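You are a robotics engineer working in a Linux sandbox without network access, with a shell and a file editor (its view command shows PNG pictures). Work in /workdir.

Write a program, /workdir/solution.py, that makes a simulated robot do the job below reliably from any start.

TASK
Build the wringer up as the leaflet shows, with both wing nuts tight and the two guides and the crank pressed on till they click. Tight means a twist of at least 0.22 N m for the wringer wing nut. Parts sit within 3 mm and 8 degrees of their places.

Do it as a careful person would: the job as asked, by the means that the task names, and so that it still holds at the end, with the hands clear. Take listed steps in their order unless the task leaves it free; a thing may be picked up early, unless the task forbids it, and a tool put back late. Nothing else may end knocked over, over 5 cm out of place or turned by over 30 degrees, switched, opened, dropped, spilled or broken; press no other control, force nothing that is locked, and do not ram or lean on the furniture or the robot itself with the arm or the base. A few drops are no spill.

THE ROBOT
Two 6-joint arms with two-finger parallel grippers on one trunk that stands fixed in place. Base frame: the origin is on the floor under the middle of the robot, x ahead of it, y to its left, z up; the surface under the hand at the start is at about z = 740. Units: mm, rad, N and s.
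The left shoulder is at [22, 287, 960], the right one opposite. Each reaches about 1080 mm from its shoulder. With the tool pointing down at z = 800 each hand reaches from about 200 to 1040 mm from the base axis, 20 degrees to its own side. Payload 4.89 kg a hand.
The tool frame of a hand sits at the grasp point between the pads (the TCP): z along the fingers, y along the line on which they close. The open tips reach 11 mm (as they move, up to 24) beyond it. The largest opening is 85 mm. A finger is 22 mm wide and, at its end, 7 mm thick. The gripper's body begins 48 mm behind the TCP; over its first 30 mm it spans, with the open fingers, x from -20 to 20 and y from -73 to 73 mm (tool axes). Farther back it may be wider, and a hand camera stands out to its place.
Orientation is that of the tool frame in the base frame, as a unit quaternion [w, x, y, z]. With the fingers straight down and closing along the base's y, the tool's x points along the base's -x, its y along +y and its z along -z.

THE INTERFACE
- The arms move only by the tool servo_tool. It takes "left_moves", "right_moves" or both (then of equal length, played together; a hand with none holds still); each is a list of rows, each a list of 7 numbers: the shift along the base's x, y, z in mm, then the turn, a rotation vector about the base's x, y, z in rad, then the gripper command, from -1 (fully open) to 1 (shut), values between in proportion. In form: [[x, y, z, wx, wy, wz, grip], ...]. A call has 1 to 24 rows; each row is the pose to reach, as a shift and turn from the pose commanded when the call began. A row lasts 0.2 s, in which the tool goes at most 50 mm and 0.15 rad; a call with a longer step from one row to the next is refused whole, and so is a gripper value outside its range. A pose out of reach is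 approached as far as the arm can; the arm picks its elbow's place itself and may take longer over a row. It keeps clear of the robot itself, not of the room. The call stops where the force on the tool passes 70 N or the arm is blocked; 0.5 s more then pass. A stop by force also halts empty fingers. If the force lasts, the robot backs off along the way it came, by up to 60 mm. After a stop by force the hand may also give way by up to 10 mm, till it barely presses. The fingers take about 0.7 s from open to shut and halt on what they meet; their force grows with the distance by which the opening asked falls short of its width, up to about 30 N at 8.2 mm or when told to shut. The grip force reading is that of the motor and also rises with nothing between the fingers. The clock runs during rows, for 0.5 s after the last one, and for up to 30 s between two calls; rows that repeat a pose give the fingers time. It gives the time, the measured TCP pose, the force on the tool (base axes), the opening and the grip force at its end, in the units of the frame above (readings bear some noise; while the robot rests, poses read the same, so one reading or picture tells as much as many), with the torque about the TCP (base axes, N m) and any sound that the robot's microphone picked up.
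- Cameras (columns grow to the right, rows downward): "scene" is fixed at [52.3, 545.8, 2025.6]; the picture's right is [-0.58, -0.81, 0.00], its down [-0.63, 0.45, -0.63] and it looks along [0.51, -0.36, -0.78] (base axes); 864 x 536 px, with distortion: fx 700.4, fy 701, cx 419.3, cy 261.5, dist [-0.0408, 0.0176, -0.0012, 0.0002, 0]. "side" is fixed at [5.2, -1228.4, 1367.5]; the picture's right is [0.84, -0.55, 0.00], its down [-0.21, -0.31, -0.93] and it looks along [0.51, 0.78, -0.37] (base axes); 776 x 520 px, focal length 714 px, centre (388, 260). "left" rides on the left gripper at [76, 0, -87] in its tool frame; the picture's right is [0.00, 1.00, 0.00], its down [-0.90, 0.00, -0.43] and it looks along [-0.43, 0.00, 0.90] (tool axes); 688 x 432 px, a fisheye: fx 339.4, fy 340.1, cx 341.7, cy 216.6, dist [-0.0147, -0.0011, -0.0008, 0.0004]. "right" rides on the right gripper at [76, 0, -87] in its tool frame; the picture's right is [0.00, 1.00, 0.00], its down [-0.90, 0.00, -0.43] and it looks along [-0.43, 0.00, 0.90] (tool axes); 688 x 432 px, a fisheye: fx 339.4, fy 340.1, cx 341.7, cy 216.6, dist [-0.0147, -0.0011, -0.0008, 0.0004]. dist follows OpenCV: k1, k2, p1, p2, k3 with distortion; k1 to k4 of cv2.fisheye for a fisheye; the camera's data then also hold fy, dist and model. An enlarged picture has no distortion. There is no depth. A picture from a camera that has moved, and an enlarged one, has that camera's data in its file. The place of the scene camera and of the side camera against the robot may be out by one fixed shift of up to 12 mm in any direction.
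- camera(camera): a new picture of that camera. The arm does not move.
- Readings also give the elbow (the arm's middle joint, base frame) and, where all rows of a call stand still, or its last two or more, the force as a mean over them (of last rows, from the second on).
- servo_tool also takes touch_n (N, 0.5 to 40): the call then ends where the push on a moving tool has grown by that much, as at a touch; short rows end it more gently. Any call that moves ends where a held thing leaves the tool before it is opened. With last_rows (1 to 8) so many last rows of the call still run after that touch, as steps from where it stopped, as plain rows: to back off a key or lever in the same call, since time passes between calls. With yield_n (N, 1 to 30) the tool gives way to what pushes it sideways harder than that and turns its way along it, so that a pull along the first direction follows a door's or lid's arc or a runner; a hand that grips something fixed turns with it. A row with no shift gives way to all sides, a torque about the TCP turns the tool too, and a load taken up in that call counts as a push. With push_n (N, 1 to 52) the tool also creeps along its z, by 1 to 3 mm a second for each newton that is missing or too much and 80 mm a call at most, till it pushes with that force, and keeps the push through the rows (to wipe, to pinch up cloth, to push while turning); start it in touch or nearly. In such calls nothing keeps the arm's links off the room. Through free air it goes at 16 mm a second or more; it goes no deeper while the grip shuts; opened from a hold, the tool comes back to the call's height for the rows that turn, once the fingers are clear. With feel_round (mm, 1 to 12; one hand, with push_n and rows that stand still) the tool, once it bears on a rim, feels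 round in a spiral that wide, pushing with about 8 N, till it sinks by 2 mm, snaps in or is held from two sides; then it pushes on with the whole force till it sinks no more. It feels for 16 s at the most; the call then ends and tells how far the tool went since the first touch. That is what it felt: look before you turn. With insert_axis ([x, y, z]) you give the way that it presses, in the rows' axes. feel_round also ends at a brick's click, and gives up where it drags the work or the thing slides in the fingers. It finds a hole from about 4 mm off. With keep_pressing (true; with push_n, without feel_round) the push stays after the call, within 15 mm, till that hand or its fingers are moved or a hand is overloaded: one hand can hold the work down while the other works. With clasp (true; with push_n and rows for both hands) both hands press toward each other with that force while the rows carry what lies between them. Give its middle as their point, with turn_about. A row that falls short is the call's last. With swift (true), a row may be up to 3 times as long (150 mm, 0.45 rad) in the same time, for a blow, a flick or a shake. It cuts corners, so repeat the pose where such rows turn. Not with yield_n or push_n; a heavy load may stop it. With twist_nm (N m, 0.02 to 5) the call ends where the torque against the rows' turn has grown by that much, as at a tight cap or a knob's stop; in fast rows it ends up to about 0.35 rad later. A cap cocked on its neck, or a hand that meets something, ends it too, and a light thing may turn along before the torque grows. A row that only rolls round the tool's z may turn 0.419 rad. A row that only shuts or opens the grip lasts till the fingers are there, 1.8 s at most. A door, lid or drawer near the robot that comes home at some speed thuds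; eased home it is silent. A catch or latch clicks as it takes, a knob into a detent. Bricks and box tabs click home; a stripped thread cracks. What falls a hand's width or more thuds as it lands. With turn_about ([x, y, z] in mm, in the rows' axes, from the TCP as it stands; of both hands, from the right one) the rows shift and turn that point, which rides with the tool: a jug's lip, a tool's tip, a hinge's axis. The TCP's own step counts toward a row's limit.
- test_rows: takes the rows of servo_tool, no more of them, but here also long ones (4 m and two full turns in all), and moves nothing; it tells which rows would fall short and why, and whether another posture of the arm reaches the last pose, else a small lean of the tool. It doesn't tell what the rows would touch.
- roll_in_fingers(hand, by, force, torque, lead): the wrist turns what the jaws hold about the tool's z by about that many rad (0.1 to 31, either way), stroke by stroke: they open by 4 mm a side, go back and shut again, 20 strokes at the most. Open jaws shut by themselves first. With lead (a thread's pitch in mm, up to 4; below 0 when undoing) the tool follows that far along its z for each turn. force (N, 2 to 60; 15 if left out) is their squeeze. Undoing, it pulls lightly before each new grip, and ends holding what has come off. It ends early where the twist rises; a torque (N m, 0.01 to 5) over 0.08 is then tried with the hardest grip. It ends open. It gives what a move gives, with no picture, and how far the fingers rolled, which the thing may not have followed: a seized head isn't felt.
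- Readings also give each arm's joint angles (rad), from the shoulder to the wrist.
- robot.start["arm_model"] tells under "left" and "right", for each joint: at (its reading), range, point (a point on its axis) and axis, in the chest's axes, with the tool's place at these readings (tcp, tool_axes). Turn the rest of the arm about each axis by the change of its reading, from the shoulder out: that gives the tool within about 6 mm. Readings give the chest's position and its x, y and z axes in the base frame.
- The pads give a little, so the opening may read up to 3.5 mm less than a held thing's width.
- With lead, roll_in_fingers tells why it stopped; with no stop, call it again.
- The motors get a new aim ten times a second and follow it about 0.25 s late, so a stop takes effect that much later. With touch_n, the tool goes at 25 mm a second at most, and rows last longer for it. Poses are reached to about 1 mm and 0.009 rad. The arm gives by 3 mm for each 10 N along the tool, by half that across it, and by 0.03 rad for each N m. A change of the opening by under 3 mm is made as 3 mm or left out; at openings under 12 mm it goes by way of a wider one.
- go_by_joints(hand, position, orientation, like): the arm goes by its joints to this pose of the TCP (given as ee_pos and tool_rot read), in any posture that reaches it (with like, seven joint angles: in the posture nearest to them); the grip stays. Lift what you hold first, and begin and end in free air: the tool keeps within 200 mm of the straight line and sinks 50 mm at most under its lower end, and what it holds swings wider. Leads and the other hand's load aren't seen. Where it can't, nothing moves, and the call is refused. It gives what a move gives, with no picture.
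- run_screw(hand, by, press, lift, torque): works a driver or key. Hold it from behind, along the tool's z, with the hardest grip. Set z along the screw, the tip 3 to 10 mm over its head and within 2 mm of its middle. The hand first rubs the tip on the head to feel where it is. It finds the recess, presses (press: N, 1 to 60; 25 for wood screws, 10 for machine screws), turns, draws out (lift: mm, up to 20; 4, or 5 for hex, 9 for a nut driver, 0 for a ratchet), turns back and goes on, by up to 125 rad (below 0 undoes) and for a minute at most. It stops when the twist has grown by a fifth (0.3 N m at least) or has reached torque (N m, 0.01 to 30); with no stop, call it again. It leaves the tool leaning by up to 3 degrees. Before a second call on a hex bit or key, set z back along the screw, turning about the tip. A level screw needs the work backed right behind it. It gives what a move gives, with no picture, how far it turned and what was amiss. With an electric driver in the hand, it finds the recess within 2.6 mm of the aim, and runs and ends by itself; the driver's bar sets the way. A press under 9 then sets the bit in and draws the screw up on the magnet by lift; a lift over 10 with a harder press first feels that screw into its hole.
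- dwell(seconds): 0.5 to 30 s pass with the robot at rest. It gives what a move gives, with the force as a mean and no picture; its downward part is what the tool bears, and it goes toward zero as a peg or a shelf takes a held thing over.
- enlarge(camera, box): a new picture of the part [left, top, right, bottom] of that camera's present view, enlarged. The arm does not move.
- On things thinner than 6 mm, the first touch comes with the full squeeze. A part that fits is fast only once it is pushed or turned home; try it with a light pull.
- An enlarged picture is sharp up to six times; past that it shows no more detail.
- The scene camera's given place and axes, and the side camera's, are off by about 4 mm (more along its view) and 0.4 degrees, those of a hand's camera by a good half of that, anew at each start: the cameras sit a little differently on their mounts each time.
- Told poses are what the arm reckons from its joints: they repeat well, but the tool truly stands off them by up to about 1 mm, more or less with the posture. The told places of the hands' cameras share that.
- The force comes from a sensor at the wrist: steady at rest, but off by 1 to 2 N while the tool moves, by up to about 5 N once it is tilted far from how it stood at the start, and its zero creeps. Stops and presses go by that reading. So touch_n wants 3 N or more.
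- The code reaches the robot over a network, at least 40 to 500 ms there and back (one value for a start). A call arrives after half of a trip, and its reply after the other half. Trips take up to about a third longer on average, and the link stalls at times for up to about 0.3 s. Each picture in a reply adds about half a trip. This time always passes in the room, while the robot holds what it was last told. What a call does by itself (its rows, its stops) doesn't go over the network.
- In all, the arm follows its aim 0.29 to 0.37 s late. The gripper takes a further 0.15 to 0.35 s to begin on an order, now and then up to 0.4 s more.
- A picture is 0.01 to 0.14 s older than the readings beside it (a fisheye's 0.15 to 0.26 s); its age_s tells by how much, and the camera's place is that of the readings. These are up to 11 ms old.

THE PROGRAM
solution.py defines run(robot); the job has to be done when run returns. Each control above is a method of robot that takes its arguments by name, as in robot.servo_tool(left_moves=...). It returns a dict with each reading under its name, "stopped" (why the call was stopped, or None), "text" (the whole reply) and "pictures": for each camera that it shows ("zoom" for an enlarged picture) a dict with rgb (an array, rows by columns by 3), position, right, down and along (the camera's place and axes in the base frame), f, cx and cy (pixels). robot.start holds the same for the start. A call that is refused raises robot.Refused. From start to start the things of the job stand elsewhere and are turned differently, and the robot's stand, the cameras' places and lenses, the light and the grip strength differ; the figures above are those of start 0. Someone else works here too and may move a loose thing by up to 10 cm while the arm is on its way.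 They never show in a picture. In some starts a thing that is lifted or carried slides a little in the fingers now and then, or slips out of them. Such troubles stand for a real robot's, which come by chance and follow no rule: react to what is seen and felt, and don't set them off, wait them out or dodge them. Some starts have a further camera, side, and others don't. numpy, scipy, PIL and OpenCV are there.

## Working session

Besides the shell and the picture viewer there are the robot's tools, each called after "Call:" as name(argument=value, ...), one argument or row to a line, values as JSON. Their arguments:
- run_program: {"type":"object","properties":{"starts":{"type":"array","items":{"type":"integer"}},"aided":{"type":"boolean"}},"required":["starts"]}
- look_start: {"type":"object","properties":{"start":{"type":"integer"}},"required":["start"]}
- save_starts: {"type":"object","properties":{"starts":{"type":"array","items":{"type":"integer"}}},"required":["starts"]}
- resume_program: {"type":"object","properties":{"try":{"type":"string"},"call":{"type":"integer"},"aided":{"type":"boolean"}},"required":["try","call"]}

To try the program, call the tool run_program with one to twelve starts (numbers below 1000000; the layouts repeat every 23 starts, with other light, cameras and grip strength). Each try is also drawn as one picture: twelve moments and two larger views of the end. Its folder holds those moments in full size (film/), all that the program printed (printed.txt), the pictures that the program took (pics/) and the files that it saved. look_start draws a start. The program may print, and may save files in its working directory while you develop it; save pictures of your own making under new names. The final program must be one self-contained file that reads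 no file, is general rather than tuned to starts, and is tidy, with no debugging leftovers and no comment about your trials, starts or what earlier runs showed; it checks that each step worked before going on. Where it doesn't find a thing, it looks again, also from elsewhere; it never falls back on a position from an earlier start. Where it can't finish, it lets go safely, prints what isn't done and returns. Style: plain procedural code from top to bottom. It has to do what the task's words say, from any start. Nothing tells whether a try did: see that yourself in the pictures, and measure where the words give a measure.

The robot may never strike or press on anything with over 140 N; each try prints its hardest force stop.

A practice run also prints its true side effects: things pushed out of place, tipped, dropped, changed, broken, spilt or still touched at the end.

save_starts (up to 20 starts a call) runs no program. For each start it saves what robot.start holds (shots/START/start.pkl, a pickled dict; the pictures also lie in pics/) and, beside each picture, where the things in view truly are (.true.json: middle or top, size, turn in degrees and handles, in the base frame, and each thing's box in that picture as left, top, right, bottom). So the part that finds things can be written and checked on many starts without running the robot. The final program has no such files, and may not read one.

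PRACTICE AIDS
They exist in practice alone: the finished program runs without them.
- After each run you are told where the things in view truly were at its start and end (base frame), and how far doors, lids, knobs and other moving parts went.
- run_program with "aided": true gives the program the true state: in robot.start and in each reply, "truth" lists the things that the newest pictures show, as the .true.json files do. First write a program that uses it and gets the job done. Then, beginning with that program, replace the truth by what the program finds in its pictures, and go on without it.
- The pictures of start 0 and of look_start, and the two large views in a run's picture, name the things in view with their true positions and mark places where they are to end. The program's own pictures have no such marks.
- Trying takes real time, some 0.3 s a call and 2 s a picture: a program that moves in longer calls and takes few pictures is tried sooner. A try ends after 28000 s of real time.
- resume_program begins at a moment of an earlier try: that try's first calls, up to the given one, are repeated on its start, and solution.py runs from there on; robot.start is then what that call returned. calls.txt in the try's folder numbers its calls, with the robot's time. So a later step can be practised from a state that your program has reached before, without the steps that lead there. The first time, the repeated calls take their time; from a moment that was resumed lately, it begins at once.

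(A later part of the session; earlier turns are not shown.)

```bash
cd /workdir; cat dev/src/06* dev/src/07*
```

```text
# ---------------------------------------------------------------- finding things

COUNTS = {"trough": 1, "axle block": 2, "cream roller": 1, "red roller": 1, "pressure block": 2, "spring": 2,
          "yoke": 1, "wing nut": 2, "feed board": 1, "guide": 2, "crank": 1, "rack": 1}

# A colour, what a patch of it may be, and the least and the largest area of such a patch.
CLUES = [(RED, ["red roller"], 1500, 2e4), (CREAM, ["cream roller", "trough"], 1500, 3e4),
         (TIMBER, ["rack"], 1500, 4e4), (GREEN, ["yoke"], 1500, 2e4), (GREEN, ["crank"], 300, 4000),
         (WOOD, ["feed board"], 1500, 2e4), (WOOD, ["pressure block"], 300, 5000), (BROWN, ["axle block"], 400, 7000),
         (BRASS, ["wing nut"], 60, 1200), (BLACK, ["spring", "guide"], 120, 2000), (STEEL, ["trough"], 1500, 3e4)]


def snap(arm, item=None, margin=12):
    """A picture from the hand's camera: a wide one, or one enlarged round a thing."""
    centre, half = np.array([arm.lens.size[0] / 2, 0]), 0.45 * arm.lens.size[1]
    if item:
        points = apply(item.pose, SHAPES[item.kind].corners)[:, None] + margin * np.vstack([np.eye(3), -np.eye(3)])
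        seen = apply(inv(arm.tool @ arm.mount), points.reshape(-1, 3))
        angle = np.arctan2(norm(seen[:, :2], axis=1), seen[:, 2])
        uv = (arm.lens.centre + arm.lens.f * angle[:, None] * unit(seen[:, :2])).clip(0, arm.lens.size)
        centre, half = (uv.min(0) + uv.max(0)) / 2, np.clip(np.ptp(uv, axis=0).max() / 2, 50, arm.lens.size[1] / 2)
    centre = centre.clip(half, arm.lens.size - half)
    reply = note(world.robot.enlarge(camera=arm.name, box=[int(v) for v in (*(centre - half), *(centre + half))]))
    return picture(arm, reply["pictures"]["zoom"])


def carried(arm):
    return thing(arm.load.kind, arm.tool @ arm.load.grip)


def besides(item=None):
    """All things but this one, with what the hands carry."""
    return [other for other in world.things if other is not item] + [carried(arm) for arm in world.arms if arm.load]


def forget(item):
    world.things = [other for other in world.things if other is not item]
    world.last_seen = middle(item)


def loose(kind=None):
    return [item for item in world.things if item.kind in HOLDS and not item.fitted and kind in (None, item.kind)]


def lacks(kind):
    return sum(item.kind == kind for item in besides()) < COUNTS[kind]


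def missing():
    return [kind for kind in HOLDS if lacks(kind)]


def lookouts():
    """Arms with poses from which their cameras see the whole depth of the table."""
    return [(arm, raised(arm, shift(635, arm.side * y, world.table_z + 560) @ turn("y", -12) @ DOWN, 0))
            for arm in world.arms for y in (140, 480, 820)]


def frame_views(arm):
    """Poses from which the hand's camera sees the frame from different sides."""
    aim = apply(world.frame.pose, (0, 0, 90))
    heading = np.degrees(np.arctan2(*(aim - arm.base)[1::-1]))
    return [raised(arm, shift(*aim) @ turn("z", heading) @ turn("y", -pitch) @ turn("x", sway) @ turn("z", roll)
                   @ DOWN @ shift(25, 0, -285), OVER_ALL)
            for pitch, sway, roll in ((50, 0, -135), (15, -25, -80), (0, 0, 0), (15, 25, 80), (50, 0, 135))]


def find_table(views):
    """The corners of the table top."""
    grid = np.dstack([*np.mgrid[300:1500:5, -1400:1400:5], np.full((240, 560), world.table_z)])
    plain = np.zeros(grid.shape[:2], np.uint8)
    for pic in views:
        like = likeness(pic.tint, TABLE).astype(np.float32) * ~blind_mask(pic, [])
        plain |= cv2.remap(like, pixels(pic, grid).astype(np.float32), None, cv2.INTER_LINEAR) > 0.5
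    _, labels, stats, _ = cv2.connectedComponentsWithStats(cv2.morphologyEx(plain, cv2.MORPH_OPEN, np.ones((7, 7))))
    top = grid[(labels > 0) & (stats[labels, cv2.CC_STAT_AREA] > 1000)][:, :2]
    return np.percentile(top, (0.2, 99.8), axis=0)


def find_large(kind, colour, views):
    """The best match for a large thing in the wide views."""
    found = [recognise(pic, [kind], uv, SHAPES[kind].radius, world.things)
             for pic in views for _, uv, _ in patches(pic, colour, blind_mask(pic, world.things), 12000)[:2]]
    score, item = max(found, key=lambda entry: entry[0], default=(0, None))
    return item if score > 0.4 else None


def calibrate(frame, views):
    """How a hand camera truly sits, and the frame's pose, from views of the frame."""
    sightings = [(pic, "frame", lambda x, pic=pic, k=12 + 6 * k:
                  inv(pic.told @ motion(x[:6] + x[k:k + 6])) @ frame.pose @ motion(x[6:12]),
                  hand_things(pic.tool, pic.opening)) for k, pic in enumerate(views)]
    spread = [3] * 3 + [0.004] * 3 + [10, 10, 0.1, 0.0005, 0.0005, 0.05] + ([0.3] * 3 + [0.0005] * 3) * len(views)
    x, agree = adjust(sightings, spread, (8, 5, 4, 3, 2, 1, 0.6, 0.4))
    return motion(x[:6]), frame.pose @ motion(x[6:12]), agree


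def look_around(arm, least_score=0.66):
    """Forgets loose things that are gone from the camera's view, and adds missing ones that are in it."""
    pic = snap(arm)
    for item in loose():
        share, match = colour_match(pic, item, besides(item))
        if share > 0.6 and match < 0.35:
            forget(item)
    for colour, kinds, least, most in CLUES if missing() else ():
        for area, uv, half in patches(pic, colour, blind_mask(pic, besides()), least):
            if area > most or not any(map(lacks, kinds)) or covered(pic, loose())[int(uv[1]), int(uv[0])]:
                continue
            spot, radius = on_level(pic, uv, world.table_z + 12)[0], SHAPES[kinds[0]].radius
            close = snap(arm, thing("wing nut", shift(*spot)), 1.4 * radius)
            score, item = recognise(close, kinds, pixels(close, spot), max(15, 0.7 * radius), besides())
            if score > least_score and lacks(item.kind) and over_table(middle(item)):
                world.things.append(item)


def search():
    """Looks for what is missing, first where a thing was last seen and then from elsewhere."""
    views = [(arm, T, 0.66) for arm, T in lookouts() if world.table[0, 1] - 100 < T[1, 3] < world.table[1, 1] + 100]
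    views.sort(key=lambda view: abs(view[1][1, 3] - world.last_seen[1]))
    for arm, T, least_score in views + [(arm, T, 0.6) for arm in world.arms for T in frame_views(arm)]:
        travel(arm, T, 85)
        look_around(arm, least_score)
        if not missing():
            break


def survey():
    """Finds the table, the frame, the leaflet and the parts, and how the hand cameras truly sit."""
    views = []
    for arm, T in lookouts():
        travel(arm, T)
        views.append(snap(arm))
    world.table = find_table(views)
    world.frame = find_large("frame", GREEN, views)
    if not world.frame:
        raise Setback("the frame is not in sight")
    world.things.append(world.frame)
    world.things += filter(None, [find_large("leaflet", STEEL, views)])
    for arm in world.arms[::-1]:
        views = []
        for T in frame_views(arm):
            travel(arm, T)
            views.append(snap(arm, world.frame))
        arm.camera_error, arm.frame, agree = calibrate(world.frame, views)
        if agree < 0.4:
            raise Setback("the frame is not clearly seen")
        world.frame.pose = arm.frame
    world.frame.pose = nudged(world.arms[0].frame, between(world.arms[0].frame, world.arms[1].frame) / 2)
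    world.last_seen = apply(world.frame.pose, (0, 400, 0))
    search()
    world.surveyed = True


# ---------------------------------------------------------------- holds, and the way to a good one

def holds(rest, yaw, width, points, depth, tilts, fits=False, cost=0.0, skew=32):
    """Holds on a part that lies as in rest.

    The jaws close along y turned by yaw; the fingers lean by each tilt and reach that deep below
    each point. With fits, the part can be fitted from these holds. Shutting jaws turn a part
    straight that lies askew by up to skew degrees.
    """
    found = []
    for point, tilt, flip in product(points, {s * t for t in tilts for s in SIDES}, (0, 180)):
        lean = np.sin(np.radians(tilt))
        tool = (shift(*point) @ inv(rest) @ turn("z", yaw) @ shift(8.8 * lean, 0, 11 * abs(lean) - depth)
                @ turn("y", -tilt) @ turn("z", flip) @ DOWN @ shift(z=-tip(width)))
        found.append(Record(tool=tool, width=width, fits=fits, skew=skew,
                            cost=cost + norm(np.subtract(point, points[0])) / 50 + (tilt / 60) ** 2))
    return found


LEANS = (0, 7, 15, 22, 30, 38, 45, 53)


def block_holds(top, depth):
    return (holds(UPRIGHT, 90, 31.4, [(0, y, top) for y in (0, -11, 11)], depth, (0, 5, 10, 15, 20), True)
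            + holds(UPRIGHT, 90, 31.4, [(0, y, top) for y in (0, -11, 11)], 24, LEANS, cost=0.2)
            + holds(UPRIGHT, 0, 42.7, [(x, 0, top) for x in (-10, 10)], 26, LEANS, cost=0.5, skew=0)
            + holds(ON_SIDE, 90, 31.4, [(0, 21.3, top - 10)], 22, (0, 45), cost=0.5))


def bar_holds(width):
    return (holds(UPRIGHT, 0, width, [(x, 0, 12) for x in (0, -20, 20)], 10.5, LEANS, True)
            + holds(UPRIGHT, 0, width, [(x, 0, 12) for x in (-40, 40)], 10.5, LEANS, cost=3))


ROLLER_HOLDS = holds(ON_SIDE, 90, 40, [(0, 0, z) for z in (0, -15, 15)], 11, (0, 10, 20, 30, 40), True, skew=0)
HOLDS = {
    "trough": holds(UPRIGHT, 0, 55, [(x, 0, 24) for x in (0, -18, 18)], 19, (0, 7, 14, 21, 30, 45), True),
    "axle block": block_holds(57, 12),
    "cream roller": ROLLER_HOLDS,
    "red roller": ROLLER_HOLDS,
    "pressure block": block_holds(29.4, 11),
    "spring": (holds(UPRIGHT, 0, 19, [(0, 0, 31)], 13, (0, 7, 14, 21), True)
               + holds(UPRIGHT, 0, 19, [(0, 0, 31), (0, 0, 36)], 21, LEANS, cost=0.2)
               + holds(ON_SIDE, 90, 19, [(0, 0, 16)], 8, LEANS, cost=0.5)),
    "yoke": bar_holds(30),
    "wing nut": (holds(UPRIGHT, 90, 33.6, [(0, 0, 13)], 9, (0,), True, skew=0)
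                 + holds(ON_SIDE, 90, 33.6, [(0, 0, 13)], 6.5, LEANS, skew=0)
                 + holds(ON_SIDE, 0, 18, [(0, 0, 9)], 6.5, LEANS, cost=0.6)),
    "feed board": bar_holds(42),
    "guide": (holds(UPRIGHT, 0, 21.8, [(0, 0, 33)], 27, (20, 27, 34), True)
              + holds(turn("x", 93.5), 90, 21.8, [(0, 0, 13.5)], 8.7, LEANS)
              + holds(turn("x", 93.5), 0, 33, [(0, 0, 16.4)], 8.3, LEANS, cost=0.6, skew=8)),
    "crank": (holds(HANDLE_UP, 0, 23.8, [(0, 0, 15)], 11, (20, 27, 34, 41), True)
              + holds(ON_SIDE, 0, 7.4, [(36, 0, 21.1)], 9, LEANS, cost=0.3)
              + holds(inv(ON_SIDE), 0, 7.4, [(36, 0, 21.1)], 9, LEANS, cost=0.3)
              + holds(ON_SIDE, 90, 24, [(65, 0, 62)], 9, LEANS, cost=1)
              + holds(inv(ON_SIDE), 90, 24, [(65, 0, 62)], 9, LEANS, cost=1)),
}
HOLDS = {kind: [hold for hold in options
                if gaps(placed_balls(hold.tool, hand_balls(round(hold.width) + 4)), [thing(kind, UPRIGHT)]).min() > 0.7]
         for kind, options in HOLDS.items()}

ROUND = [turn("z", a) for a in range(0, 360, 15)]
SYMMETRIES = {kind: [UPRIGHT, turn("z", 180)] for kind in HOLDS} | {
    "cream roller": ROUND, "red roller": ROUND + [T @ DOWN for T in ROUND], "guide": ROUND,
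    "spring": ROUND + [T @ shift(z=31.5) @ DOWN for T in ROUND], "crank": [UPRIGHT]}
JAW_PLAY = 10

# Ways to come at a part: how far askew, how much wider than the hold the jaws open, and the cost.
APPROACHES = [(0, JAW_PLAY, 0), (0, 5.5, 3)] + [(s * a, 6 + 0.7 * a, 2.5 + a / 8) for a in (8, 16, 24, 32) for s in SIDES]


def tightness(room, least):
    return np.inf if room < least else 2 * max(0, 1 - (room - least) / 10) ** 2 + 6 * max(0, 1 - (room - least) / 3) ** 2


def tool_poses(kind, T):
    """The tool's poses on a part at T, by symmetry and hold."""
    return (T @ SYMMETRIES[kind])[:, None] @ [hold.tool for hold in HOLDS[kind]]


def reach_costs(kind, tools):
    """How awkward such poses are, by arm, symmetry and hold."""
    widths, costs = np.array([(hold.width, hold.cost) for hold in HOLDS[kind]]).T
    rise = tools[..., 2, :]
    lowest = rise[..., 3] + tip(widths) * rise[..., 2] - 11 * abs(rise[..., 0]) - (widths / 2 + 12) * abs(rise[..., 1])
    costs = np.where(lowest > world.table_z, costs + 4 * rise[..., 1] ** 2, np.inf)
    return costs + [strain(arm, tools.reshape(-1, 4, 4)).reshape(costs.shape) for arm in world.arms]


def table_cost(arm, tool, opening, things, load=None):
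    """How tight it is for the hand to come down to the table in this pose, and to rise with the load."""
    balls = arm_balls(arm, tool, opening)
    if (balls[:, 2] - 1.15 * balls[:, 3]).min() < world.table_z or gaps(balls, things, 2).min() < 1.5:
        return np.inf
    way = way_up(arm, tool, OVER_ALL, load)
    return tightness(min(room_along(arm, way[:2], opening, things), room_along(arm, way[2:], opening, things, load)), 1.5)


def grasps(item):
    """The tool's poses on a part as it lies, for each approach in turn, and their reach costs."""
    square, tools, costs = tool_poses(item.kind, item.pose), [], []
    pivots = square[..., :3, 3] + 17 * square[..., :3, 2]
    for skew, _, cost in APPROACHES:
        tools.append(turn("z", skew) @ square)
        tools[-1][..., :3, 3] += pivots - apply(turn("z", skew), pivots)
        costs.append(reach_costs(item.kind, tools[-1]) + [cost if abs(skew) <= hold.skew else np.inf for hold in HOLDS[item.kind]])
    return np.concatenate(tools), np.concatenate(costs, axis=1)


def approach(item, index):
    return APPROACHES[index // len(SYMMETRIES[item.kind])]


def grasp_cost(arm, item, tool, hold, index, things):
    """How tight it is to take the part with one of its grasps."""
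    skew, play, _ = approach(item, index)
    load = Record(kind=item.kind, grip=inv(hold.tool))
    cost = table_cost(arm, tool, hold.width + play, things, load)
    if skew and cost < np.inf:
        turned = placed_balls(tool @ load.grip, SHAPES[item.kind].balls)
        if hold.width + play > 85 or room_along(arm, [tool], hold.width + play, [item]) < 1.5 or gaps(turned, things).min() < 0:
            return np.inf
    return cost


def access(item, things):
    """The cost of the easiest grasp on a part."""
    tools, costs = grasps(item)
    best = np.inf
    for a, s, h in zip(*np.unravel_index(costs.argsort(axis=None), costs.shape)):
        if costs[a, s, h] >= best - 0.5:
            break
        best = min(best, costs[a, s, h] + grasp_cost(world.arms[a], item, tools[s, h], HOLDS[item.kind][h], s, things))
    return best


def standoff(job, T):
    """How far a part at T is out of its seat."""
    return (T[:3, 3] - job.seat[:3, 3]) @ job.out


def clear_of(job):
    """How far out of its seat a part is free of the frame."""
    return job.entry + (35 if job.kind == "spring" else 10)


def seat_cost(arm, job, tool, hold, things):
    """How tight it is to bring a part with this hold to where it is let go."""
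    load = Record(kind=job.kind, grip=inv(hold.tool))
    length = clear_of(job) - standoff(job, tool @ load.grip)
    way = [shift(*job.out * d) @ tool for d in np.linspace(0, length, int(length / 15) + 2)]
    cost = strain(arm, way[-1]) + tightness(room_along(arm, way, hold.width + 6, things), 0.5)
    if cost < np.inf:
        cost += tightness(room_along(arm, way_up(arm, way[-1], OVER_ALL, load), hold.width, things, load), 3)
    return cost


def stages(kind, things):
    """Poses on free spots of the table where a part may be put down, and how cramped they are."""
    (x0, y0), (x1, y1) = world.table
    grid = np.array([(x, y, world.table_z + 5, 0) for x in np.arange(x0 + 70, (x0 + x1) / 2 + 40, 20)
                     for y in np.arange(y0 + 90, y1 - 90, 20)])
    merit = gaps(grid, things, 110) - 0.1 * abs(grid[:, 0] - x0 - 140) - 0.04 * abs(grid[:, 1] - world.frame.pose[1, 3])
    form, found = SHAPES[kind], []
    for _ in range(12):
        spot = grid[merit.argmax()]
        merit[norm(grid - spot, axis=1) < 110] = -np.inf
        for rest, yaws, doubt in RESTS[kind][:1 if "roller" in kind else None]:
            for yaw in yaws[::4 if form.radius > 80 else 2] if doubt < 0.06 else ():
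                T = shift(*spot[:2], world.table_z + 2.5) @ turn("z", yaw) @ rest
                balls = placed_balls(T, form.balls)
                if balls[:, 0].min() > x0 + 15 and (room := gaps(balls, things, 50).min()) > 10:
                    found.append((T, 3 - room / 50 + 100 * doubt + abs(spot[1] - world.frame.pose[1, 3]) / 1000))
    return found


def cheapest_chain(links, tolls, seated, early):
    """The cheapest way from place 0 to a seated one, as (arm, place, hold) for each taking and letting go.

    links holds the costs by arm, place and hold. With early, the first leg may not end at the seat.
    """
    onward = np.where(seated, tolls, np.inf)
    for _ in range(4):
        held = (links + onward[:, None]).min(1, keepdims=True)
        onward = np.where(seated, tolls, tolls + (links + held).min((0, 2)))
    chain, place, totals = [], 0, []
    while not seated[place]:
        sums = links[:, place, None] + links + np.where(seated & (early and not chain), np.inf, onward)[:, None]
        if sums.min() == np.inf:
            return [], np.inf
        a, goal, h = np.unravel_index(sums.argmin(), sums.shape)
        chain, place, totals = chain + [(a, place, h), (a, goal, h)], goal, totals + [sums.min()]
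    return chain, totals[0]


def plan(item, job, early=False):
    """The first of the easiest series of picks that gets the part to its seat, or None.

    Gives the arm, the hold, the tool's pose on the part and the jaws' opening, the pose to bring
    the part to, whether that is at the seat, and the cost of the whole series.
    """
    things, options = besides(item), HOLDS[item.kind]
    places = job.releases + stages(item.kind, things)
    tools, costs = ([entry] for entry in grasps(item))
    tools += [tool_poses(item.kind, T) for T, _ in places]
    costs += [reach_costs(item.kind, poses) for poses in tools[1:]]
    seated = np.array([0 < n <= len(job.releases) for n in range(len(tools))])
    tolls = np.array([np.inf] + [toll for _, toll in places])
    links, checked = np.stack([cost.min(1) for cost in costs], axis=1), set()
    links[:, seated[:, None] & [not hold.fits for hold in options]] = np.inf
    while True:
        chain, total = cheapest_chain(links, tolls, seated, early)
        chain = [(a, n, costs[n][a, :, h].argmin(), h) for a, n, h in chain]
        if checked >= set(chain):
            break
        for a, n, s, h in sorted(set(chain) - checked, key=lambda link: link[1]):
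            arm, tool, hold = world.arms[a], tools[n][s, h], options[h]
            if n == 0:
                extra = grasp_cost(arm, item, tool, hold, s, things)
            elif seated[n]:
                extra = seat_cost(arm, job, tool, hold, built_before(job) if early else things)
            else:
                extra = table_cost(arm, tool, hold.width + JAW_PLAY, things, Record(kind=item.kind, grip=inv(hold.tool)))
            checked.add((a, n, s, h))
            costs[n][a, s, h] += extra
            links[a, n, h] = costs[n][a, :, h].min()
            if extra > 0:
                break
    if not chain:
        return None
    (a, _, s, h), (_, n, t, _) = chain[:2]
    skew, play, _ = approach(item, s)
    if skew and seated[n]:
        return plan(item, job, True)
    return Record(arm=world.arms[a], hold=options[h], grasp=inv(item.pose) @ tools[0][s, h],
                  opening=options[h].width + play, goal=tools[n][t, h] @ inv(options[h].tool),
                  last=seated[n], cost=total, chain=chain, tools=[tools[n][s, h] for _, n, s, h in chain])


def built_before(job):
    """The fixed things, and the parts that are in their seats when this job's turn comes."""
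    earlier = world.jobs[:[other is job for other in world.jobs].index(True)]
    return [item for item in world.things if item.kind not in HOLDS] + [thing(other.kind, other.seat) for other in earlier]


def shoved(item, point, stroke):
    """The poses that a part passes when a point of it is pushed over the table."""
    form, poses = SHAPES[item.kind], [item.pose]
    point, step = apply(inv(item.pose), point), stroke / 6
    for _ in range(6):
        centre = apply(poses[-1], form.middle)
        lever = (apply(poses[-1], point) - centre) * (1, 1, 0)
        spin = np.cross(lever, step) / (form.radius ** 2 / 3 + lever @ lever)
        poses.append(shift(*centre + step - np.cross(spin, lever)) @ motion([0, 0, 0, *spin]) @ shift(*-centre) @ poses[-1])
    return poses


@lru_cache(maxsize=None)
def pushers(opening):
    """Tool poses with a finger's tip closely over the origin, and the whole hand over its level."""
    found = []
    for heading, tilt, roll in product(range(0, 360, 20), (3, 6, 9, 13, 18, 25, 35, 45, 55), range(0, 360, 30)):
        T = turn("z", heading) @ turn("y", tilt) @ turn("z", roll) @ DOWN @ shift(0, opening / 2, -tip(opening))
        balls = placed_balls(T, hand_balls(opening))
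        height = 2 - (balls[:, 2] - balls[:, 3]).min()
        if height - 9 * abs(T[2, 0]) < 9:
            found.append(shift(z=height) @ T)
    return np.array(found)


def shoving_pose(item, point, stroke, things, limit):
    """How a finger best pushes a point of the part by the stroke: cost, arm, opening and first pose."""
    options = []
    for arm, opening in product(world.arms, (0, 85)):
        poses = shift(*point[:2], world.table_z) @ pushers(opening)
        costs = np.maximum(strain(arm, poses), strain(arm, shift(*stroke) @ poses)) + 4 + 4 * poses[:, 2, 2] + opening / 85
        options += [(cost, arm, opening, T) for cost, T in zip(costs, poses)]
    best = (limit, None, None, None)
    for cost, arm, opening, T in sorted(options, key=lambda option: option[0]):
        if cost >= best[0] - 0.5:
            break
        if gaps(arm_balls(arm, T, opening), things, 1).min() > 0:
            while (gap := gaps(placed_balls(T, hand_balls(opening)), [item]).min()) < 3:
                T, cost = shift(*unit(stroke) * (gap - 4)) @ T, cost + (4 - gap) / 8
            for tool in (shift(*stroke * share) @ T for share in (0, 1, 0.5)):
                cost += table_cost(arm, tool, opening, things) / 2 if max(cost, strain(arm, tool)) < best[0] else np.inf
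            best = min(best, (cost, arm, opening, T), key=lambda option: option[0])
    return best


def plan_shove(item):
    """The push with a finger after which the part is easiest to take, or None."""
    things, form, options = besides(item), SHAPES[item.kind], []
    rim = apply(item.pose, form.points) - middle(item)
    room = min(2, gaps(placed_balls(item.pose, form.balls), things).min() - 1)
    for angle, share, length in product(range(0, 360, 30), (0, -0.7, 0.7) if form.radius > 50 else (0,), (25, 50, 80)):
        ahead, aside = turn("z", angle)[:3, :2].T
        lane = rim[abs(rim @ aside - share * (rim @ aside).max()) < 5]
        point = middle(item) + (lane @ ahead).min() * ahead + share * (rim @ aside).max() * aside
        poses = shoved(item, point, length * ahead)
        swept = np.vstack([placed_balls(T, form.balls) for T in poses])
        if over_table(swept).all() and gaps(swept, things).min() > room:
            options.append((access(thing(item.kind, poses[-1]), things) + length / 80, point, (length + 4) * ahead, poses[-1]))
    best = Record(cost=np.inf)
    for cost, point, stroke, result in sorted(options, key=lambda option: option[0]):
        if cost < best.cost:
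            extra, arm, opening, start = shoving_pose(item, point, stroke, things, best.cost - cost)
            if arm:
                best = Record(cost=cost + extra, arm=arm, opening=opening, grasp=inv(item.pose) @ start, stroke=stroke, result=result)
    return best if best.cost < np.inf else None


def list_jobs():
    """The leaflet's steps: each part's seat, the way out of it, how far out it begins to engage,
    and the poses in which the hand may let go of it."""
    def job(kind, seat, entry, releases=((UPRIGHT, 0),), out=(0, 0, 1)):
        seat = world.frame.pose @ seat
        return Record(kind=kind, seat=seat, entry=entry, done=False, out=world.frame.pose[:3, :3] @ out,
                      releases=[(seat @ T, cost) for T, cost in releases])

    along = turn("z", 90)
    fork_top, red_z, yoke_top = SLOT_FLOOR + 57, AXLE_Z + 40, POST_TOP + 12
    return [
        job("trough", shift(z=BASE_TOP) @ along, 6),
        *[job("axle block", shift(0, s * UPRIGHT_Y, SLOT_FLOOR) @ along, POST_TOP - SLOT_FLOOR,
              [(shift(z=z), z / 12) for z in (0, 6, 12, 20, 30)]) for s in SIDES],
        job("cream roller", shift(z=AXLE_Z) @ ON_SIDE, fork_top + 20 - AXLE_Z),
        job("red roller", shift(z=red_z) @ ON_SIDE, fork_top + 20 - red_z),
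        *[job("pressure block", shift(0, s * UPRIGHT_Y, red_z + 6) @ along, POST_TOP - red_z - 6) for s in SIDES],
        *[job("spring", shift(0, s * UPRIGHT_Y, red_z + 35.4), 11.7, [(shift(z=z), z / 12) for z in (0, 4)])
          for s in SIDES],
        job("yoke", shift(z=POST_TOP) @ along, STUD_TOP - POST_TOP),
        *[job("wing nut", shift(-s * STUD_X, s * UPRIGHT_Y, yoke_top), STUD_TOP - yoke_top,
              [(shift(z=8) @ turn("y", -lean) @ turn("z", a), lean / 3) for a in range(0, 180, 30) for lean in (0, 1.5, 3, 4.5)])
          for s in SIDES],
        job("feed board", shift(PIN_X, 0, PIN_FOOT) @ along, PIN_TOP - PIN_FOOT,
            [(shift(z=21) @ turn("x", -a), a / 5) for a in (12, 14, 16, 18)]),
        *[job("guide", shift(PIN_X, s * PIN_Y, PIN_FOOT + 12), PIN_TOP - PIN_FOOT - 12, [(shift(z=1), 0)])
          for s in SIDES],
        job("crank", shift(0, 14 - AXLE_END, AXLE_Z) @ ON_SIDE @ turn("z", -90), 14, out=(0, -1, 0))]
```

```bash
cd /workdir; cat dev/src/08* dev/src/09* dev/src/10*; cat dev/harness.py dev/e12.py dev/mk.py dev/lg.sh
```

```text
# ---------------------------------------------------------------- picking up and putting down

def apart(kind, A, B):
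    """How far the corners of a part at A lie from those at B, at the most."""
    return norm(apply(A, SHAPES[kind].corners) - apply(B, SHAPES[kind].corners), axis=1).max()


def measure(arm, item):
    """Measures a loose thing anew, and forgets it if it is no longer there."""
    pic = snap(arm, item, 20)
    if colour_match(pic, item, besides(item))[0] < 0.25:
        return
    T, agree = refine([pic], item, besides(item), ON_TABLE, (6, 4, 3, 2, 1.2, 0.7, 0.5))
    if agree + colour_match(pic, thing(item.kind, T), besides(item))[1] < 1.15:
        score, found = recognise(pic, [item.kind], pixels(pic, middle(item)), 25, besides(item))
        if score < 0.5:
            forget(item)
            raise Setback(f"the {item.kind} is not where it was")
        T = found.pose
    if len(SYMMETRIES[item.kind]) > 2:
        T = T @ turn("z", np.degrees(between(UPRIGHT, inv(T) @ item.pose)[5]))
    item.pose = T


def edge_field(pic):
    """The direction of the edges at each pixel near the fingers, whichever side of them is the lighter."""
    per_mm = pic.f / 115
    smooth = cv2.GaussianBlur(pic.lab, (0, 0), 0.2 * per_mm)
    gx, gy = (cv2.Sobel(smooth, -1, *order) * per_mm / 8 for order in ((1, 0), (0, 1)))
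    energy = (gx * gx + gy * gy).sum(2) + 1e-6
    scale = np.sqrt(energy * (cv2.GaussianBlur(energy, (0, 0), 1.5 * per_mm) + 4))
    field = np.dstack([(gx * gx - gy * gy).sum(2) / scale, 2 * (gx * gy).sum(2) / scale]).astype(np.float32)
    return field - cv2.GaussianBlur(field, (0, 0), 1.5 * per_mm)


def looks(pic, field, marks):
    """How the picture looks at these points, which are given in the camera's axes."""
    return unit(cv2.remap(field, project(pic, marks).astype(np.float32), None, cv2.INTER_LINEAR).ravel())


def take_over(arm, item, step):
    """Makes a part that the jaws have just shut on the arm's load, and notes how it looks in them."""
    forget(item)
    level = turn("z", np.degrees(np.arctan2(-arm.tool[0, 1], arm.tool[1, 1])))
    source = item.pose @ step.grasp @ inv(step.hold.tool)
    held = thing(item.kind, arm.tool @ inv(step.hold.tool))
    held.pose = shift(*across(middle(thing(item.kind, source)) - middle(held), arm.tool[:3, 1])) @ held.pose
    pic = snap(arm, held)
    reaches = (6, 4, 3, 2, 1, 0.6, 0.4)[0 if apart(item.kind, source, item.pose) > 1 else 2:]
    held.pose, _ = refine([pic], held, world.things, (3, 1, 0.02, 0.01, 0.0003, 0.02), reaches, level)
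    points = apply(held.pose, SHAPES[item.kind].points)
    points = apply(inv(pic.eye), points[in_view(pic, points, [held] + hand_things(pic.tool, pic.opening))])
    marks = points[:, None] + [(x, y, 0) for x, y in product(np.linspace(-1, 1, 7), repeat=2)]
    arm.load = Record(kind=item.kind, grip=inv(arm.tool) @ held.pose, width=step.hold.width, marks=marks,
                      look=looks(pic, edge_field(pic), marks), source=shift(z=2.5) @ source)


def measure_load(arm):
    """Measures how far the load has slid down in the fingers."""
    load, pic = arm.load, snap(arm, carried(arm))
    field, up = edge_field(pic), pic.eye[2, :3]
    score, sunk = max((load.look @ looks(pic, field, load.marks - d * up), d) for d in np.arange(-3, 16, 0.25))
    if score < 0.2:
        raise Setback(f"the {load.kind} does not lie in the fingers as it should")
    if abs(sunk) > 0.6:
        load.grip, load.marks = shift(*-sunk * arm.tool[2, :3]) @ load.grip, load.marks - sunk * up
    return score


def check_room(arm, tool, opening, item=None):
    """Makes sure that the hand can still come down to that pose."""
    others = [other for other in world.things if other is not item]
    if item and len(others) == len(world.things):
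        raise Setback(f"the {item.kind} is not where it was")
    if np.hypot(*posture(arm, tool)[1:3]) > STRETCH + 1:
        raise Setback("the place is out of reach")
    if room_along(arm, way_up(arm, tool, 105), opening, others, arm.load) < 0.7:
        raise Setback("something lies in the way")


def come_down(item, step):
    """Brings the empty hand to its pose at the part, and measures the part on the way."""
    arm, planned = step.arm, item.pose
    travel(arm, raised(arm, planned @ step.grasp, 105), step.opening)
    look_around(arm)
    check_room(arm, planned @ step.grasp, step.opening, item)
    for short in (4, 0):
        measure(arm, item)
        if apart(item.kind, planned, item.pose) > 7:
            raise Setback(f"the {item.kind} lies otherwise than planned for")
        if short:
            check_room(arm, item.pose @ step.grasp, step.opening, item)
        goal = shift(z=short) @ item.pose @ step.grasp
        follow(arm, way_up(arm, goal, 105)[::-1] if short else [goal], touch_n=5)
        if norm(between(arm.tool, goal)[:3]) > 3:
            raise Setback(f"the fingers met something on the way to the {item.kind}")


def shove(item, step):
    """Pushes a part over the table to where it can be taken."""
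    come_down(item, step)
    follow(step.arm, [shift(*step.stroke) @ step.arm.aim], 0.1, touch_n=6)
    forget(item)
    follow(step.arm, [shift(*unit(step.stroke) * -8) @ step.arm.aim], 0.2)


def pick(item, step):
    arm = step.arm
    come_down(item, step)
    set_jaws(arm, 0)
    if not -5 < arm.opening - step.hold.width < 2.5:
        set_jaws(arm, step.opening)
        raise Setback(f"the fingers did not get the {item.kind}")
    take_over(arm, item, step)
    if stopped := follow(arm, way_up(arm, arm.tool, 60, arm.load)[1:], 0.4)["stopped"]:
        raise Setback(stopped)


def let_go(arm, play=JAW_PLAY):
    """Opens the jaws a little. Gives the thing that they held."""
    item = carried(arm)
    set_jaws(arm, arm.load.width + play)
    world.things.append(item)
    arm.load = None
    return item


def set_down(arm, goal):
    """Lowers the load till it touches the table, lets go, and sees how it came to lie."""
    follow(arm, [shift(z=-6) @ goal @ inv(arm.load.grip)], 0.05, touch_n=3)
    item = let_go(arm)
    item.pose = shift(z=-2.5) @ goal
    follow(arm, way_up(arm, arm.tool, 105)[1:], 0.5)
    measure(arm, item)


def put(arm, goal):
    travel(arm, raised(arm, goal @ inv(arm.load.grip), 20, arm.load))
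    measure_load(arm)
    look_around(arm)
    check_room(arm, goal @ inv(arm.load.grip), arm.load.width + JAW_PLAY)
    set_down(arm, goal)


def put_back(arm):
    """Sets a load down where it came from."""
    travel(arm, raised(arm, arm.load.source @ inv(arm.load.grip), 40, arm.load))
    set_down(arm, arm.load.source)


# ---------------------------------------------------------------- fitting

PITCH, TIGHT = 1, 0.35
TOPS = {"feed board": 12, "guide": 32.8, "crank": 26}
CRANK_SAG = 9


def sight_frame(arm):
    """By how much the frame, as the hand's camera sees it from here, stands off its noted pose."""
    others = besides(world.frame) + ([carried(arm)] if arm.load else [])
    T, _ = refine([snap(arm)], thing("frame", arm.frame), others, (0.7, 0.7, 0.02, 0.0002, 0.0002, 0.001), (2, 1.5, 1, 0.6, 0.4))
    return shift(z=world.table_z - T[2, 3]) @ T @ inv(world.frame.pose)


def backed(job, T, distance):
    """T moved along the way out of the seat to that distance from it."""
    return shift(*job.out * (distance - standoff(job, T))) @ T


def offer(arm, job, goal):
    """Brings the load before its seat and looks at both. Gives the goal as seen from there."""
    travel(arm, backed(job, goal, clear_of(job)) @ inv(arm.load.grip))
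    measure_load(arm)
    return sight_frame(arm) @ goal


def aims(job, goal):
    """The goal, and then goals a little to each side of it."""
    u = unit(across(np.array([1.0, 0, 0]), job.out))
    return [goal] + [shift(*radius * (np.cos(angle) * u + np.sin(angle) * np.cross(job.out, u))) @ goal
                     for radius in (0.9, 1.8) for angle in np.arange(0, 6.2, 0.95 / radius)]


def bring(arm, poses, pace=1.0, **options):
    """Moves the load through these poses."""
    return follow(arm, [T @ inv(arm.load.grip) for T in poses], pace, **options)


def slide_in(arm, job, goal):
    """Slides the load to the goal. On a rim it tries a little to each side; where it rubs, it gives way."""
    push = 10 if job.kind == "crank" else 6
    for aim in aims(job, offer(arm, job, goal)):
        bring(arm, [backed(job, aim, job.entry + 3)], 0.5)
        free = arm.force
        for _ in range(3):
            bring(arm, [shift(*job.out * (2 - push)) @ aim], touch_n=push)
            if standoff(job, carried(arm).pose) > standoff(job, goal) + 2:
                measure_load(arm)
            distance = standoff(job, carried(arm).pose)
            if distance <= standoff(job, goal) + 2:
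                return
            if distance > job.entry - 3:
                break
            aim = shift(*across(arm.force - free, job.out) / 5) @ aim
    raise Setback(f"the {job.kind} does not go in")


def withdraw(arm, job):
    follow(arm, [shift(*job.out * clear_of(job)) @ arm.aim], 0.4)


def lay_in(arm, job, goal):
    slide_in(arm, job, goal)
    item = let_go(arm, 6)
    item.pose, item.fitted = job.seat, True
    withdraw(arm, job)
    return item


def start_thread(arm, job, goal):
    """Sets the nut on its stud and turns it under a light push, till it stays on against a pull."""
    for aim in aims(job, offer(arm, job, goal)):
        bring(arm, [backed(job, aim, job.entry + 3)] * 3)
        free = arm.force
        bring(arm, [backed(job, aim, job.entry - 7)], 0.03, touch_n=4)
        height = standoff(job, carried(arm).pose)
        for start in (0, 60):
            bring(arm, [backed(job, aim, height - 2) @ turn("z", -start - a) for a in range(0, 61, 6)], bearing=True)
            height = standoff(job, carried(arm).pose)
        bring(arm, [backed(job, aim, height + 3) @ turn("z", -120)] * 3, bearing=True)
        if (free - arm.force) @ job.out > 3:
            bring(arm, [backed(job, aim, height) @ turn("z", -120)], bearing=True)
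            return
    raise Setback("the wing nut does not take its thread")


def screw_on(arm, job, goal):
    start_thread(arm, job, goal)
    item = let_go(arm)
    item.pose, item.fitted = job.seat, True
    for _ in range(6):
        reply = note(world.robot.roll_in_fingers(hand=arm.name, by=31, lead=PITCH, torque=TIGHT))
        arm.aim, arm.jaws = arm.tool, 1 - arm.opening / 42.5
        if "torque asked for" in reply["text"]:
            break
    world.things.append(thing("wings", job.seat))
    follow(arm, way_up(arm, arm.tool, OVER_ALL)[1:], 0.4)


def pressing_pose(arm, job, item):
    """The roomiest pose in which a corner of the shut fingers stands over the part's top."""
    def cost(T):
        way = [shift(*job.out * -d) @ T for d in (12, 5)] + way_up(arm, T, OVER_ALL)
        return (strain(arm, T) + 1.5 * T[:3, 2] @ job.out + tightness(room_along(arm, way, 0, besides(item)), 2)
                + tightness(3 * room_along(arm, way[1:], 0, [item]), 2))

    poses = [job.seat @ shift(z=TOPS[job.kind] + 15) @ turn("z", heading) @ turn("y", -tilt) @ shift(7.5, 0, -5)
             @ turn("z", flip) @ DOWN @ shift(z=-tip(0))
             for heading, tilt, flip in product(range(0, 360, 30), (15, 22, 30, 38, 45), (0, 180))]
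    return min((T for T in poses if strain(arm, T) < np.inf), key=cost)


def press(arm, job, item, force):
    """Presses on the part with shut fingers, harder and harder till it clicks. Gives how far it stands out.

    A crank that is let go sags on its axle, so the fingers meet it low and rub it up straight.
    """
    start = pressing_pose(arm, job, item)
    sag = CRANK_SAG if job.kind == "crank" else 0
    travel(arm, shift(*job.out * 1.5 * sag) @ shift(z=-sag) @ start, 0)
    free = arm.force
    follow(arm, [shift(*job.out * -15) @ shift(z=-sag) @ start], 0.04, touch_n=4)
    for _ in range(sag // 3):
        follow(arm, [shift(*job.out * -2.7) @ shift(z=3.2) @ arm.aim], 0.03, bearing=True)
    while not world.clicked and (arm.force - free) @ job.out < force and between(arm.tool, start)[:3] @ job.out < 15:
        follow(arm, [shift(*job.out * -1.5) @ arm.aim], bearing=True)
    proud = 10 - between(arm.tool, start)[:3] @ job.out
    follow(arm, [shift(*job.out * 1.5 * sag) @ start], 0.2)
    follow(arm, way_up(arm, arm.tool, OVER_ALL), 0.6)
    return proud


def lay_and_press(arm, job, goal):
    world.clicked = False
    print("proud", press(arm, job, lay_in(arm, job, goal), 6))


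def press_on(arm, job, goal):
    world.clicked = False
    item = lay_in(arm, job, goal)
    for _ in range(2):
        if not world.clicked:
            print("proud", press(arm, job, item, 55), world.clicked)


# ---------------------------------------------------------------- the job

FITTERS = {"wing nut": screw_on, "feed board": lay_and_press, "guide": press_on, "crank": press_on}


def begin(robot):
    world.robot, world.things, world.surveyed = robot, [], False
    world.table_z, world.table = 740, np.array([[500, -1400], [1150, 1400]])
    world.arms = [Record(name=name, side=side, jaws=-1.0, load=None, parked=False, table_tint=None, camera_error=np.eye(4),
                         base=np.add(robot.start["chest position"], robot.start["arm_model"][name]["point"][0]))
                  for name, side in (("left", 1), ("right", -1))]
    note(robot.start)
    for arm in world.arms:
        shot = robot.start["pictures"][arm.name]
        arm.aim = arm.tool
        arm.mount = inv(arm.tool) @ camera_pose(shot)
        arm.lens = Record(f=shot["f"], centre=np.array([shot["cx"], shot["cy"]]), size=np.array(shot["rgb"].shape[1::-1]))


def advance(item, job, early=False):
    """Brings a part one step nearer to its seat. With early, it stays on the table."""
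    cost = access(item, besides(item))
    step = plan(item, job, early) if cost < np.inf else None
    push = plan_shove(item) if cost > 9 or not step else None
    if push and (not step or push.cost + 4 < cost):
        shove(item, push)
    elif not step:
        raise Setback(f"there is no way to take the {item.kind} to its place")
    elif step.last:
        pick(item, step)
        FITTERS.get(job.kind, lay_in)(step.arm, job, step.goal)
        job.done = True
    else:
        pick(item, step)
        put(step.arm, step.goal)


def hemmed_in():
    """A loose part that will be much harder to take when its turn comes, with its job."""
    for item in loose():
        if not item.judged:
            job = [job for job in world.jobs if job.kind == item.kind][-1]
            later = access(item, built_before(job))
            if later == np.inf or later > 3 and later > access(item, besides(item)) + 2:
                return item, job
            item.judged = True
    return None, None


def do(job):
    """Works at a job till it is done, or has gone wrong too often."""
    for attempt in range(24):
        try:
            for arm in world.arms:
                if arm.load:
                    put_back(arm)
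            if missing():
                search()
            item, later_job = hemmed_in() if attempt < 12 else (None, None)
            if item:
                advance(item, later_job, True)
            elif loose(job.kind):
                advance(min(loose(job.kind), key=lambda item: access(item, besides(item))), job)
            else:
                return False
        except Setback as setback:
            print(setback)
        if job.done:
            return True
# ================= development harness
import pickle,json,time,traceback,base64,zlib
np.set_printoptions(precision=2,suppress=True,linewidth=220)
H=Record(n=0,t=0,truth={},log=None,k=0)
def log(*a):
    H.log.write(f'[{H.n} {H.t:.0f}] '+' '.join(str(x) for x in a)+'\n');H.log.flush()
class Spy:
    def __init__(s,r): s.r=r;s.start=r.start;s.Refused=r.Refused
    def __getattr__(s,name):
        def f(**k):
            r=getattr(s.r,name)(**k);H.n+=1;H.t=r.get('time_s',H.t)
            if 'truth' in r and name!='servo_tool': H.truth=r['truth']
            extra=[l for l in r['text'].split('\n') if not l.startswith(('left_','right_','time_s','chest','truth')) and l.strip() and 'joints allow' not in l and 'hardest press' not in l and name not in('enlarge','camera')]
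            o={a:b for a,b in k.items() if not a.endswith('moves') and a not in('box','camera')}
            if extra or o:
                h='left' if 'left_moves' in k or k.get('hand')=='left' else 'right'
                log('  ',name[:5],o,r.get(h+'_ee_pos'),'F',r.get(h+'_ft_force'),'M',r.get(h+'_ft_torque'),'w',r.get(h+'_opening'),' | '.join(extra).replace("the force on the tool changed by as much as was asked; the commanded pose now lies on the row's line, as far along as the tool got",'TOUCH')[:300])
            return r
        return f
def mm(v): return np.round(v*np.array([1,1,1,57.3,57.3,57.3]),2)
def draw(pic,items,others,name):
    im=pic.rgb[:,:,::-1].copy()
    for it in items:
        P,uv,n,c=outline(pic,it.kind,inv(pic.eye)@it.pose,[o for o in others if o is not it]+hand_things(pic.tool,pic.opening))
        if len(P)<3: continue
        o,w=find_edges(pic,uv,n,c,np.full(len(P),4.))
        for a,b in zip(uv,w): cv2.circle(im,(int(a[0]*8),int(a[1]*8)),10,(255,255,0) if b>.2 else (0,0,255),-1,cv2.LINE_AA,3)
    cv2.putText(im,f'{H.n} {name}',(5,28),0,.9,(255,255,255),2);cv2.imwrite(f'v{H.n:04d}_{name.split()[0]}.jpg',im)
def wrap(name):
    def deco(g):
        f=globals()[name];globals()[name]=lambda *a,**k:g(f,*a,**k)
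    return deco
def true_err(it):
    c=[np.array(t['centre']) for t in H.truth if it.kind.split()[-1] in t['name'] and it.kind.split()[0] in t['name']]
    return (middle(it)-min(c,key=lambda p:norm(p-middle(it)))).round(1) if c else None
@wrap('picture')
def _(f,arm,shot):
    p=f(arm,shot);p.rgb=shot['rgb'];H.pic=p
    cv2.imwrite(f'r{H.n:04d}.png',shot['rgb'][:,:,::-1])
    pickle.dump((dict(shot,rgb=None),arm,world.things),open(f'r{H.n:04d}.pkl','wb'));return p
@wrap('refine')
def _(f,*a,**k):
    r=f(*a,**k);H.agree=round(r[1],2);return r
@wrap('recognise')
def _(f,pic,kinds,*a):
    s,it=f(pic,kinds,*a);log('recognise',kinds,round(s,2),it and (it.kind,middle(it).round(),true_err(it)));return s,it
@wrap('calibrate')
def _(f,*a):
    r=f(*a);log('cal',mm(between(np.eye(4),r[0])),r[1][:3,3],round(r[2],2),world.table.ravel());return r
@wrap('look_around')
def _(f,arm,*a):
    m=missing();f(arm,*a)
    if m or missing(): log('missing',missing())
@wrap('measure')
def _(f,arm,it):
    T=it.pose
    try: f(arm,it)
    finally: log('measure',it.kind,H.agree,np.round(colour_match(H.pic,it,besides(it)),2),mm(between(T,it.pose)),'true',true_err(it));draw(H.pic,[it],world.things,'m '+it.kind)
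@wrap('measure_load')
def _(f,arm,*a):
    T=arm.load.grip@shift(*SHAPES[arm.load.kind].middle)
    H.agree=0
    try: H.agree=round(f(arm,*a),2)
    finally:
        if arm.load: it=carried(arm);log('load',it.kind,H.agree,np.round(colour_match(H.pic,it,world.things),2),mm(between(T,arm.load.grip@shift(*SHAPES[it.kind].middle))),'w',arm.opening,'F',arm.force,'true',true_err(it));draw(H.pic,[it],world.things,'l '+it.kind)
@wrap('sight_frame')
def _(f,arm):
    E=f(arm);F=E@world.frame.pose;p=arm.tool[:3,3];log('frame',H.agree,(apply(F@inv(arm.frame),p)-p).round(2),mm(between(arm.frame,F))[3:]);draw(H.pic,[thing('frame',F)],besides(world.frame)+([carried(arm)] if arm.load else []),'f');return E
@wrap('pick')
def _(f,it,s):
    log('PICK',it.kind,middle(it).round(),s.arm.name,round(s.cost,1),'k',approach(it,s.chain[0][2])[0],[posture(world.arms[c[0]],T)[3:].round().tolist() for c,T in zip(s.chain,s.tools)]);f(it,s)
@wrap('shove')
def _(f,it,s):
    log('SHOVE',it.kind,middle(it).round(),s.arm.name,round(s.cost,1),s.stroke.round(),s.opening,'to',middle(thing(it.kind,s.result)).round());f(it,s)
@wrap('let_go')
def _(f,arm,*a):
    it=f(arm,*a);M=inv(arm.frame)@it.pose;log('let go',it.kind,M[:3,3],'tilt',np.degrees(M[:2,2]).round(1));return it
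@wrap('take_over')
def _(f,arm,it,s):
    f(arm,it,s);it=carried(arm);M=shift(*SHAPES[it.kind].middle);log('take',H.agree,mm(between(inv(s.hold.tool)@M,arm.load.grip@M)),'w',arm.opening,'true',true_err(it));draw(H.pic,[it],world.things,'t '+it.kind)
_print=print
def print(*a):
    log('PRINT',*a)
    if not isinstance(a[0],Setback) and a[0]!='proud': _print(H.n,*a)
each=None
def save_state(k):
    world.calls=H.n
    pickle.dump({a:b for a,b in vars(world).items() if a!='robot'},open(f'state{k}.pkl','wb'));log('STATE',k,'call',H.n)
def dev_run(robot,jobs,state=None,after=None):
    H.log=open('log.txt','w');robot=Spy(robot);t0=time.time()
    try:
        if state: vars(world).update(pickle.loads(zlib.decompress(base64.b64decode(state))));world.robot=robot;note(robot.start);H.n=getattr(world,'calls',263);[setattr(a,'aim',a.tool) for a in world.arms if not hasattr(a,'aim')]
        else: begin(robot);survey()
        world.jobs=list_jobs()
        for k in jobs:
            save_state(k);job=world.jobs[k];log('=====',k,job.kind)
            if not do(job): print('FAILED',k,job.kind);break
            if each: each(k)
        save_state(99)
        if after: after()
    except Exception as e: print([(f.name,f.lineno) for f in traceback.extract_tb(e.__traceback__) if f.name not in('_','<lambda>')],repr(e))
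    print('real',round(time.time()-t0))
def outside(p,half=70,tag='s',cams=('side','scene')):
    """zoomed picture of a fixed camera round a point"""
    for c in cams:
        try:
            if not hasattr(H,c): setattr(H,c,world.robot.camera(camera=c)['pictures'][c])
        except Exception: continue
        s=getattr(H,c);q=apply(inv(camera_pose(s)),p);uv=q[:2]/q[2]*s['f']+[s['cx'],s['cy']];h=half*s['f']/q[2]
        r=world.robot.enlarge(camera=c,box=[int(uv[0]-1.5*h),int(uv[1]-h),int(uv[0]+1.5*h),int(uv[1]+h)])
        cv2.imwrite(f'v{H.n:04d}_{tag}.jpg',r['pictures']['zoom']['rgb'][:,:,::-1]);return
def tru(word): log('TRUE',[(t['name'].split()[-1],t['centre'],t['yaw'],t['tilt']) for t in H.truth if word in t['name'] and t['centre'][2]>775])
def each(k):
    """seat pictures: this job (fitted) and the next (empty)"""
    arm=[a for a in world.arms if not a.parked][0]
    for j in (k,k+1)[:16-k]:
        job=world.jobs[j];it=thing(job.kind,job.seat)
        if j==k: snap(arm,it);log('SEATPIC',j,1)
    for T in frame_views(arm)[1:4:2]:
        travel(arm,T,85)
        for j in (k,k+1)[:16-k]: snap(arm,thing(world.jobs[j].kind,world.jobs[j].seat));log('SEATPIC',j,int(j==k))
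def after():
    for job in world.jobs[10:12]:
        if not job.done: continue
        p=job.seat[:3,3];arm=min(world.arms,key=lambda a:norm(a.base-p))
        def nut(): outside(p,40,'x');return min([t for t in H.truth if 'nut' in t['name']],key=lambda t:norm(t['centre']-p))
        for a in world.arms: park(a)
        t=nut();o=[]
        C=[shift(*p)@turn('z',t['yaw']+a)@shift(16.8,1.6+5,7)@turn('z',-12)@shift(5)@turn('z',b)@DOWN@shift(0,0,-tip(0)) for a in (0,180) for b in (0,180)]
        D=[(turn('z',t['yaw']+a))[:3,1]*-1 for a in (0,0,180,180)]
        T,d=min(zip(C,D),key=lambda e:strain(arm,e[0]));T=shift(*d*-7)@T
        if strain(arm,T)>99: continue
        travel(arm,shift(z=30)@T,0);follow(arm,[T],touch_n=5);free=arm.force;follow(arm,[shift(*d*12)@T],.04,touch_n=4)
        for k in range(14):
            follow(arm,[shift(*d*.7)@arm.aim]*2,bearing=True);F=(free-arm.force)@d;snap(arm,thing('wing nut',job.seat));y=min([t for t in H.truth if 'nut' in t['name']],key=lambda t:norm(t['centre']-p))['yaw']
            o.append(f'{F*.0168:.2f}:{y-t["yaw"]:.0f}')
            if F>24: break
        log('TWIST',*o);follow(arm,[T],.2)
#!/usr/bin/env python3
# mk.py JOBS [state.pkl|-] [extra.py]
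import sys,glob,base64,zlib
s=''.join(open(f).read() for f in sorted(glob.glob('/workdir/dev/src/*.py')))+'\n'+open('/workdir/dev/harness.py').read()
st=base64.b64encode(zlib.compress(open(sys.argv[2],'rb').read())) if len(sys.argv)>2 and sys.argv[2]!='-' else None
s+='\nafter=None\n'+(open(sys.argv[3]).read() if len(sys.argv)>3 else '')
s+=f'\ndef run(robot): dev_run(robot,{sys.argv[1]},{st!r},after)\n'
compile(s,'s','exec');open('/workdir/solution.py','w').write(s)
#!/bin/bash
# lg.sh RUN[_START] [from-pattern] [width]: compact log
r=${1%%_*}; s=${1#*_}; [ "$s" = "$1" ] && s='*'
sed -n "/${2:-STATE}/,\$p" /workdir/runs/$(printf %03d $r)_start$s/log.txt | grep -v -e "touch_n': 5" -e STATE | sed -e 's/stopped in row \([0-9]*\) ([a-z]* hand)://' -e "s/servo {'touch_n': \([0-9.]*\)}/t\1/" -e 's/, / /g' -e 's/  */ /g' -e 's/\[ /[/g' -e 's/ \]/]/g' -e 's/array//g' -e 's/^\[\([0-9]*\) [0-9]*\]/\1/' -e "s/{'hand.*torque': [0-9.]*}//" | cut -c1-${3:-200}
```

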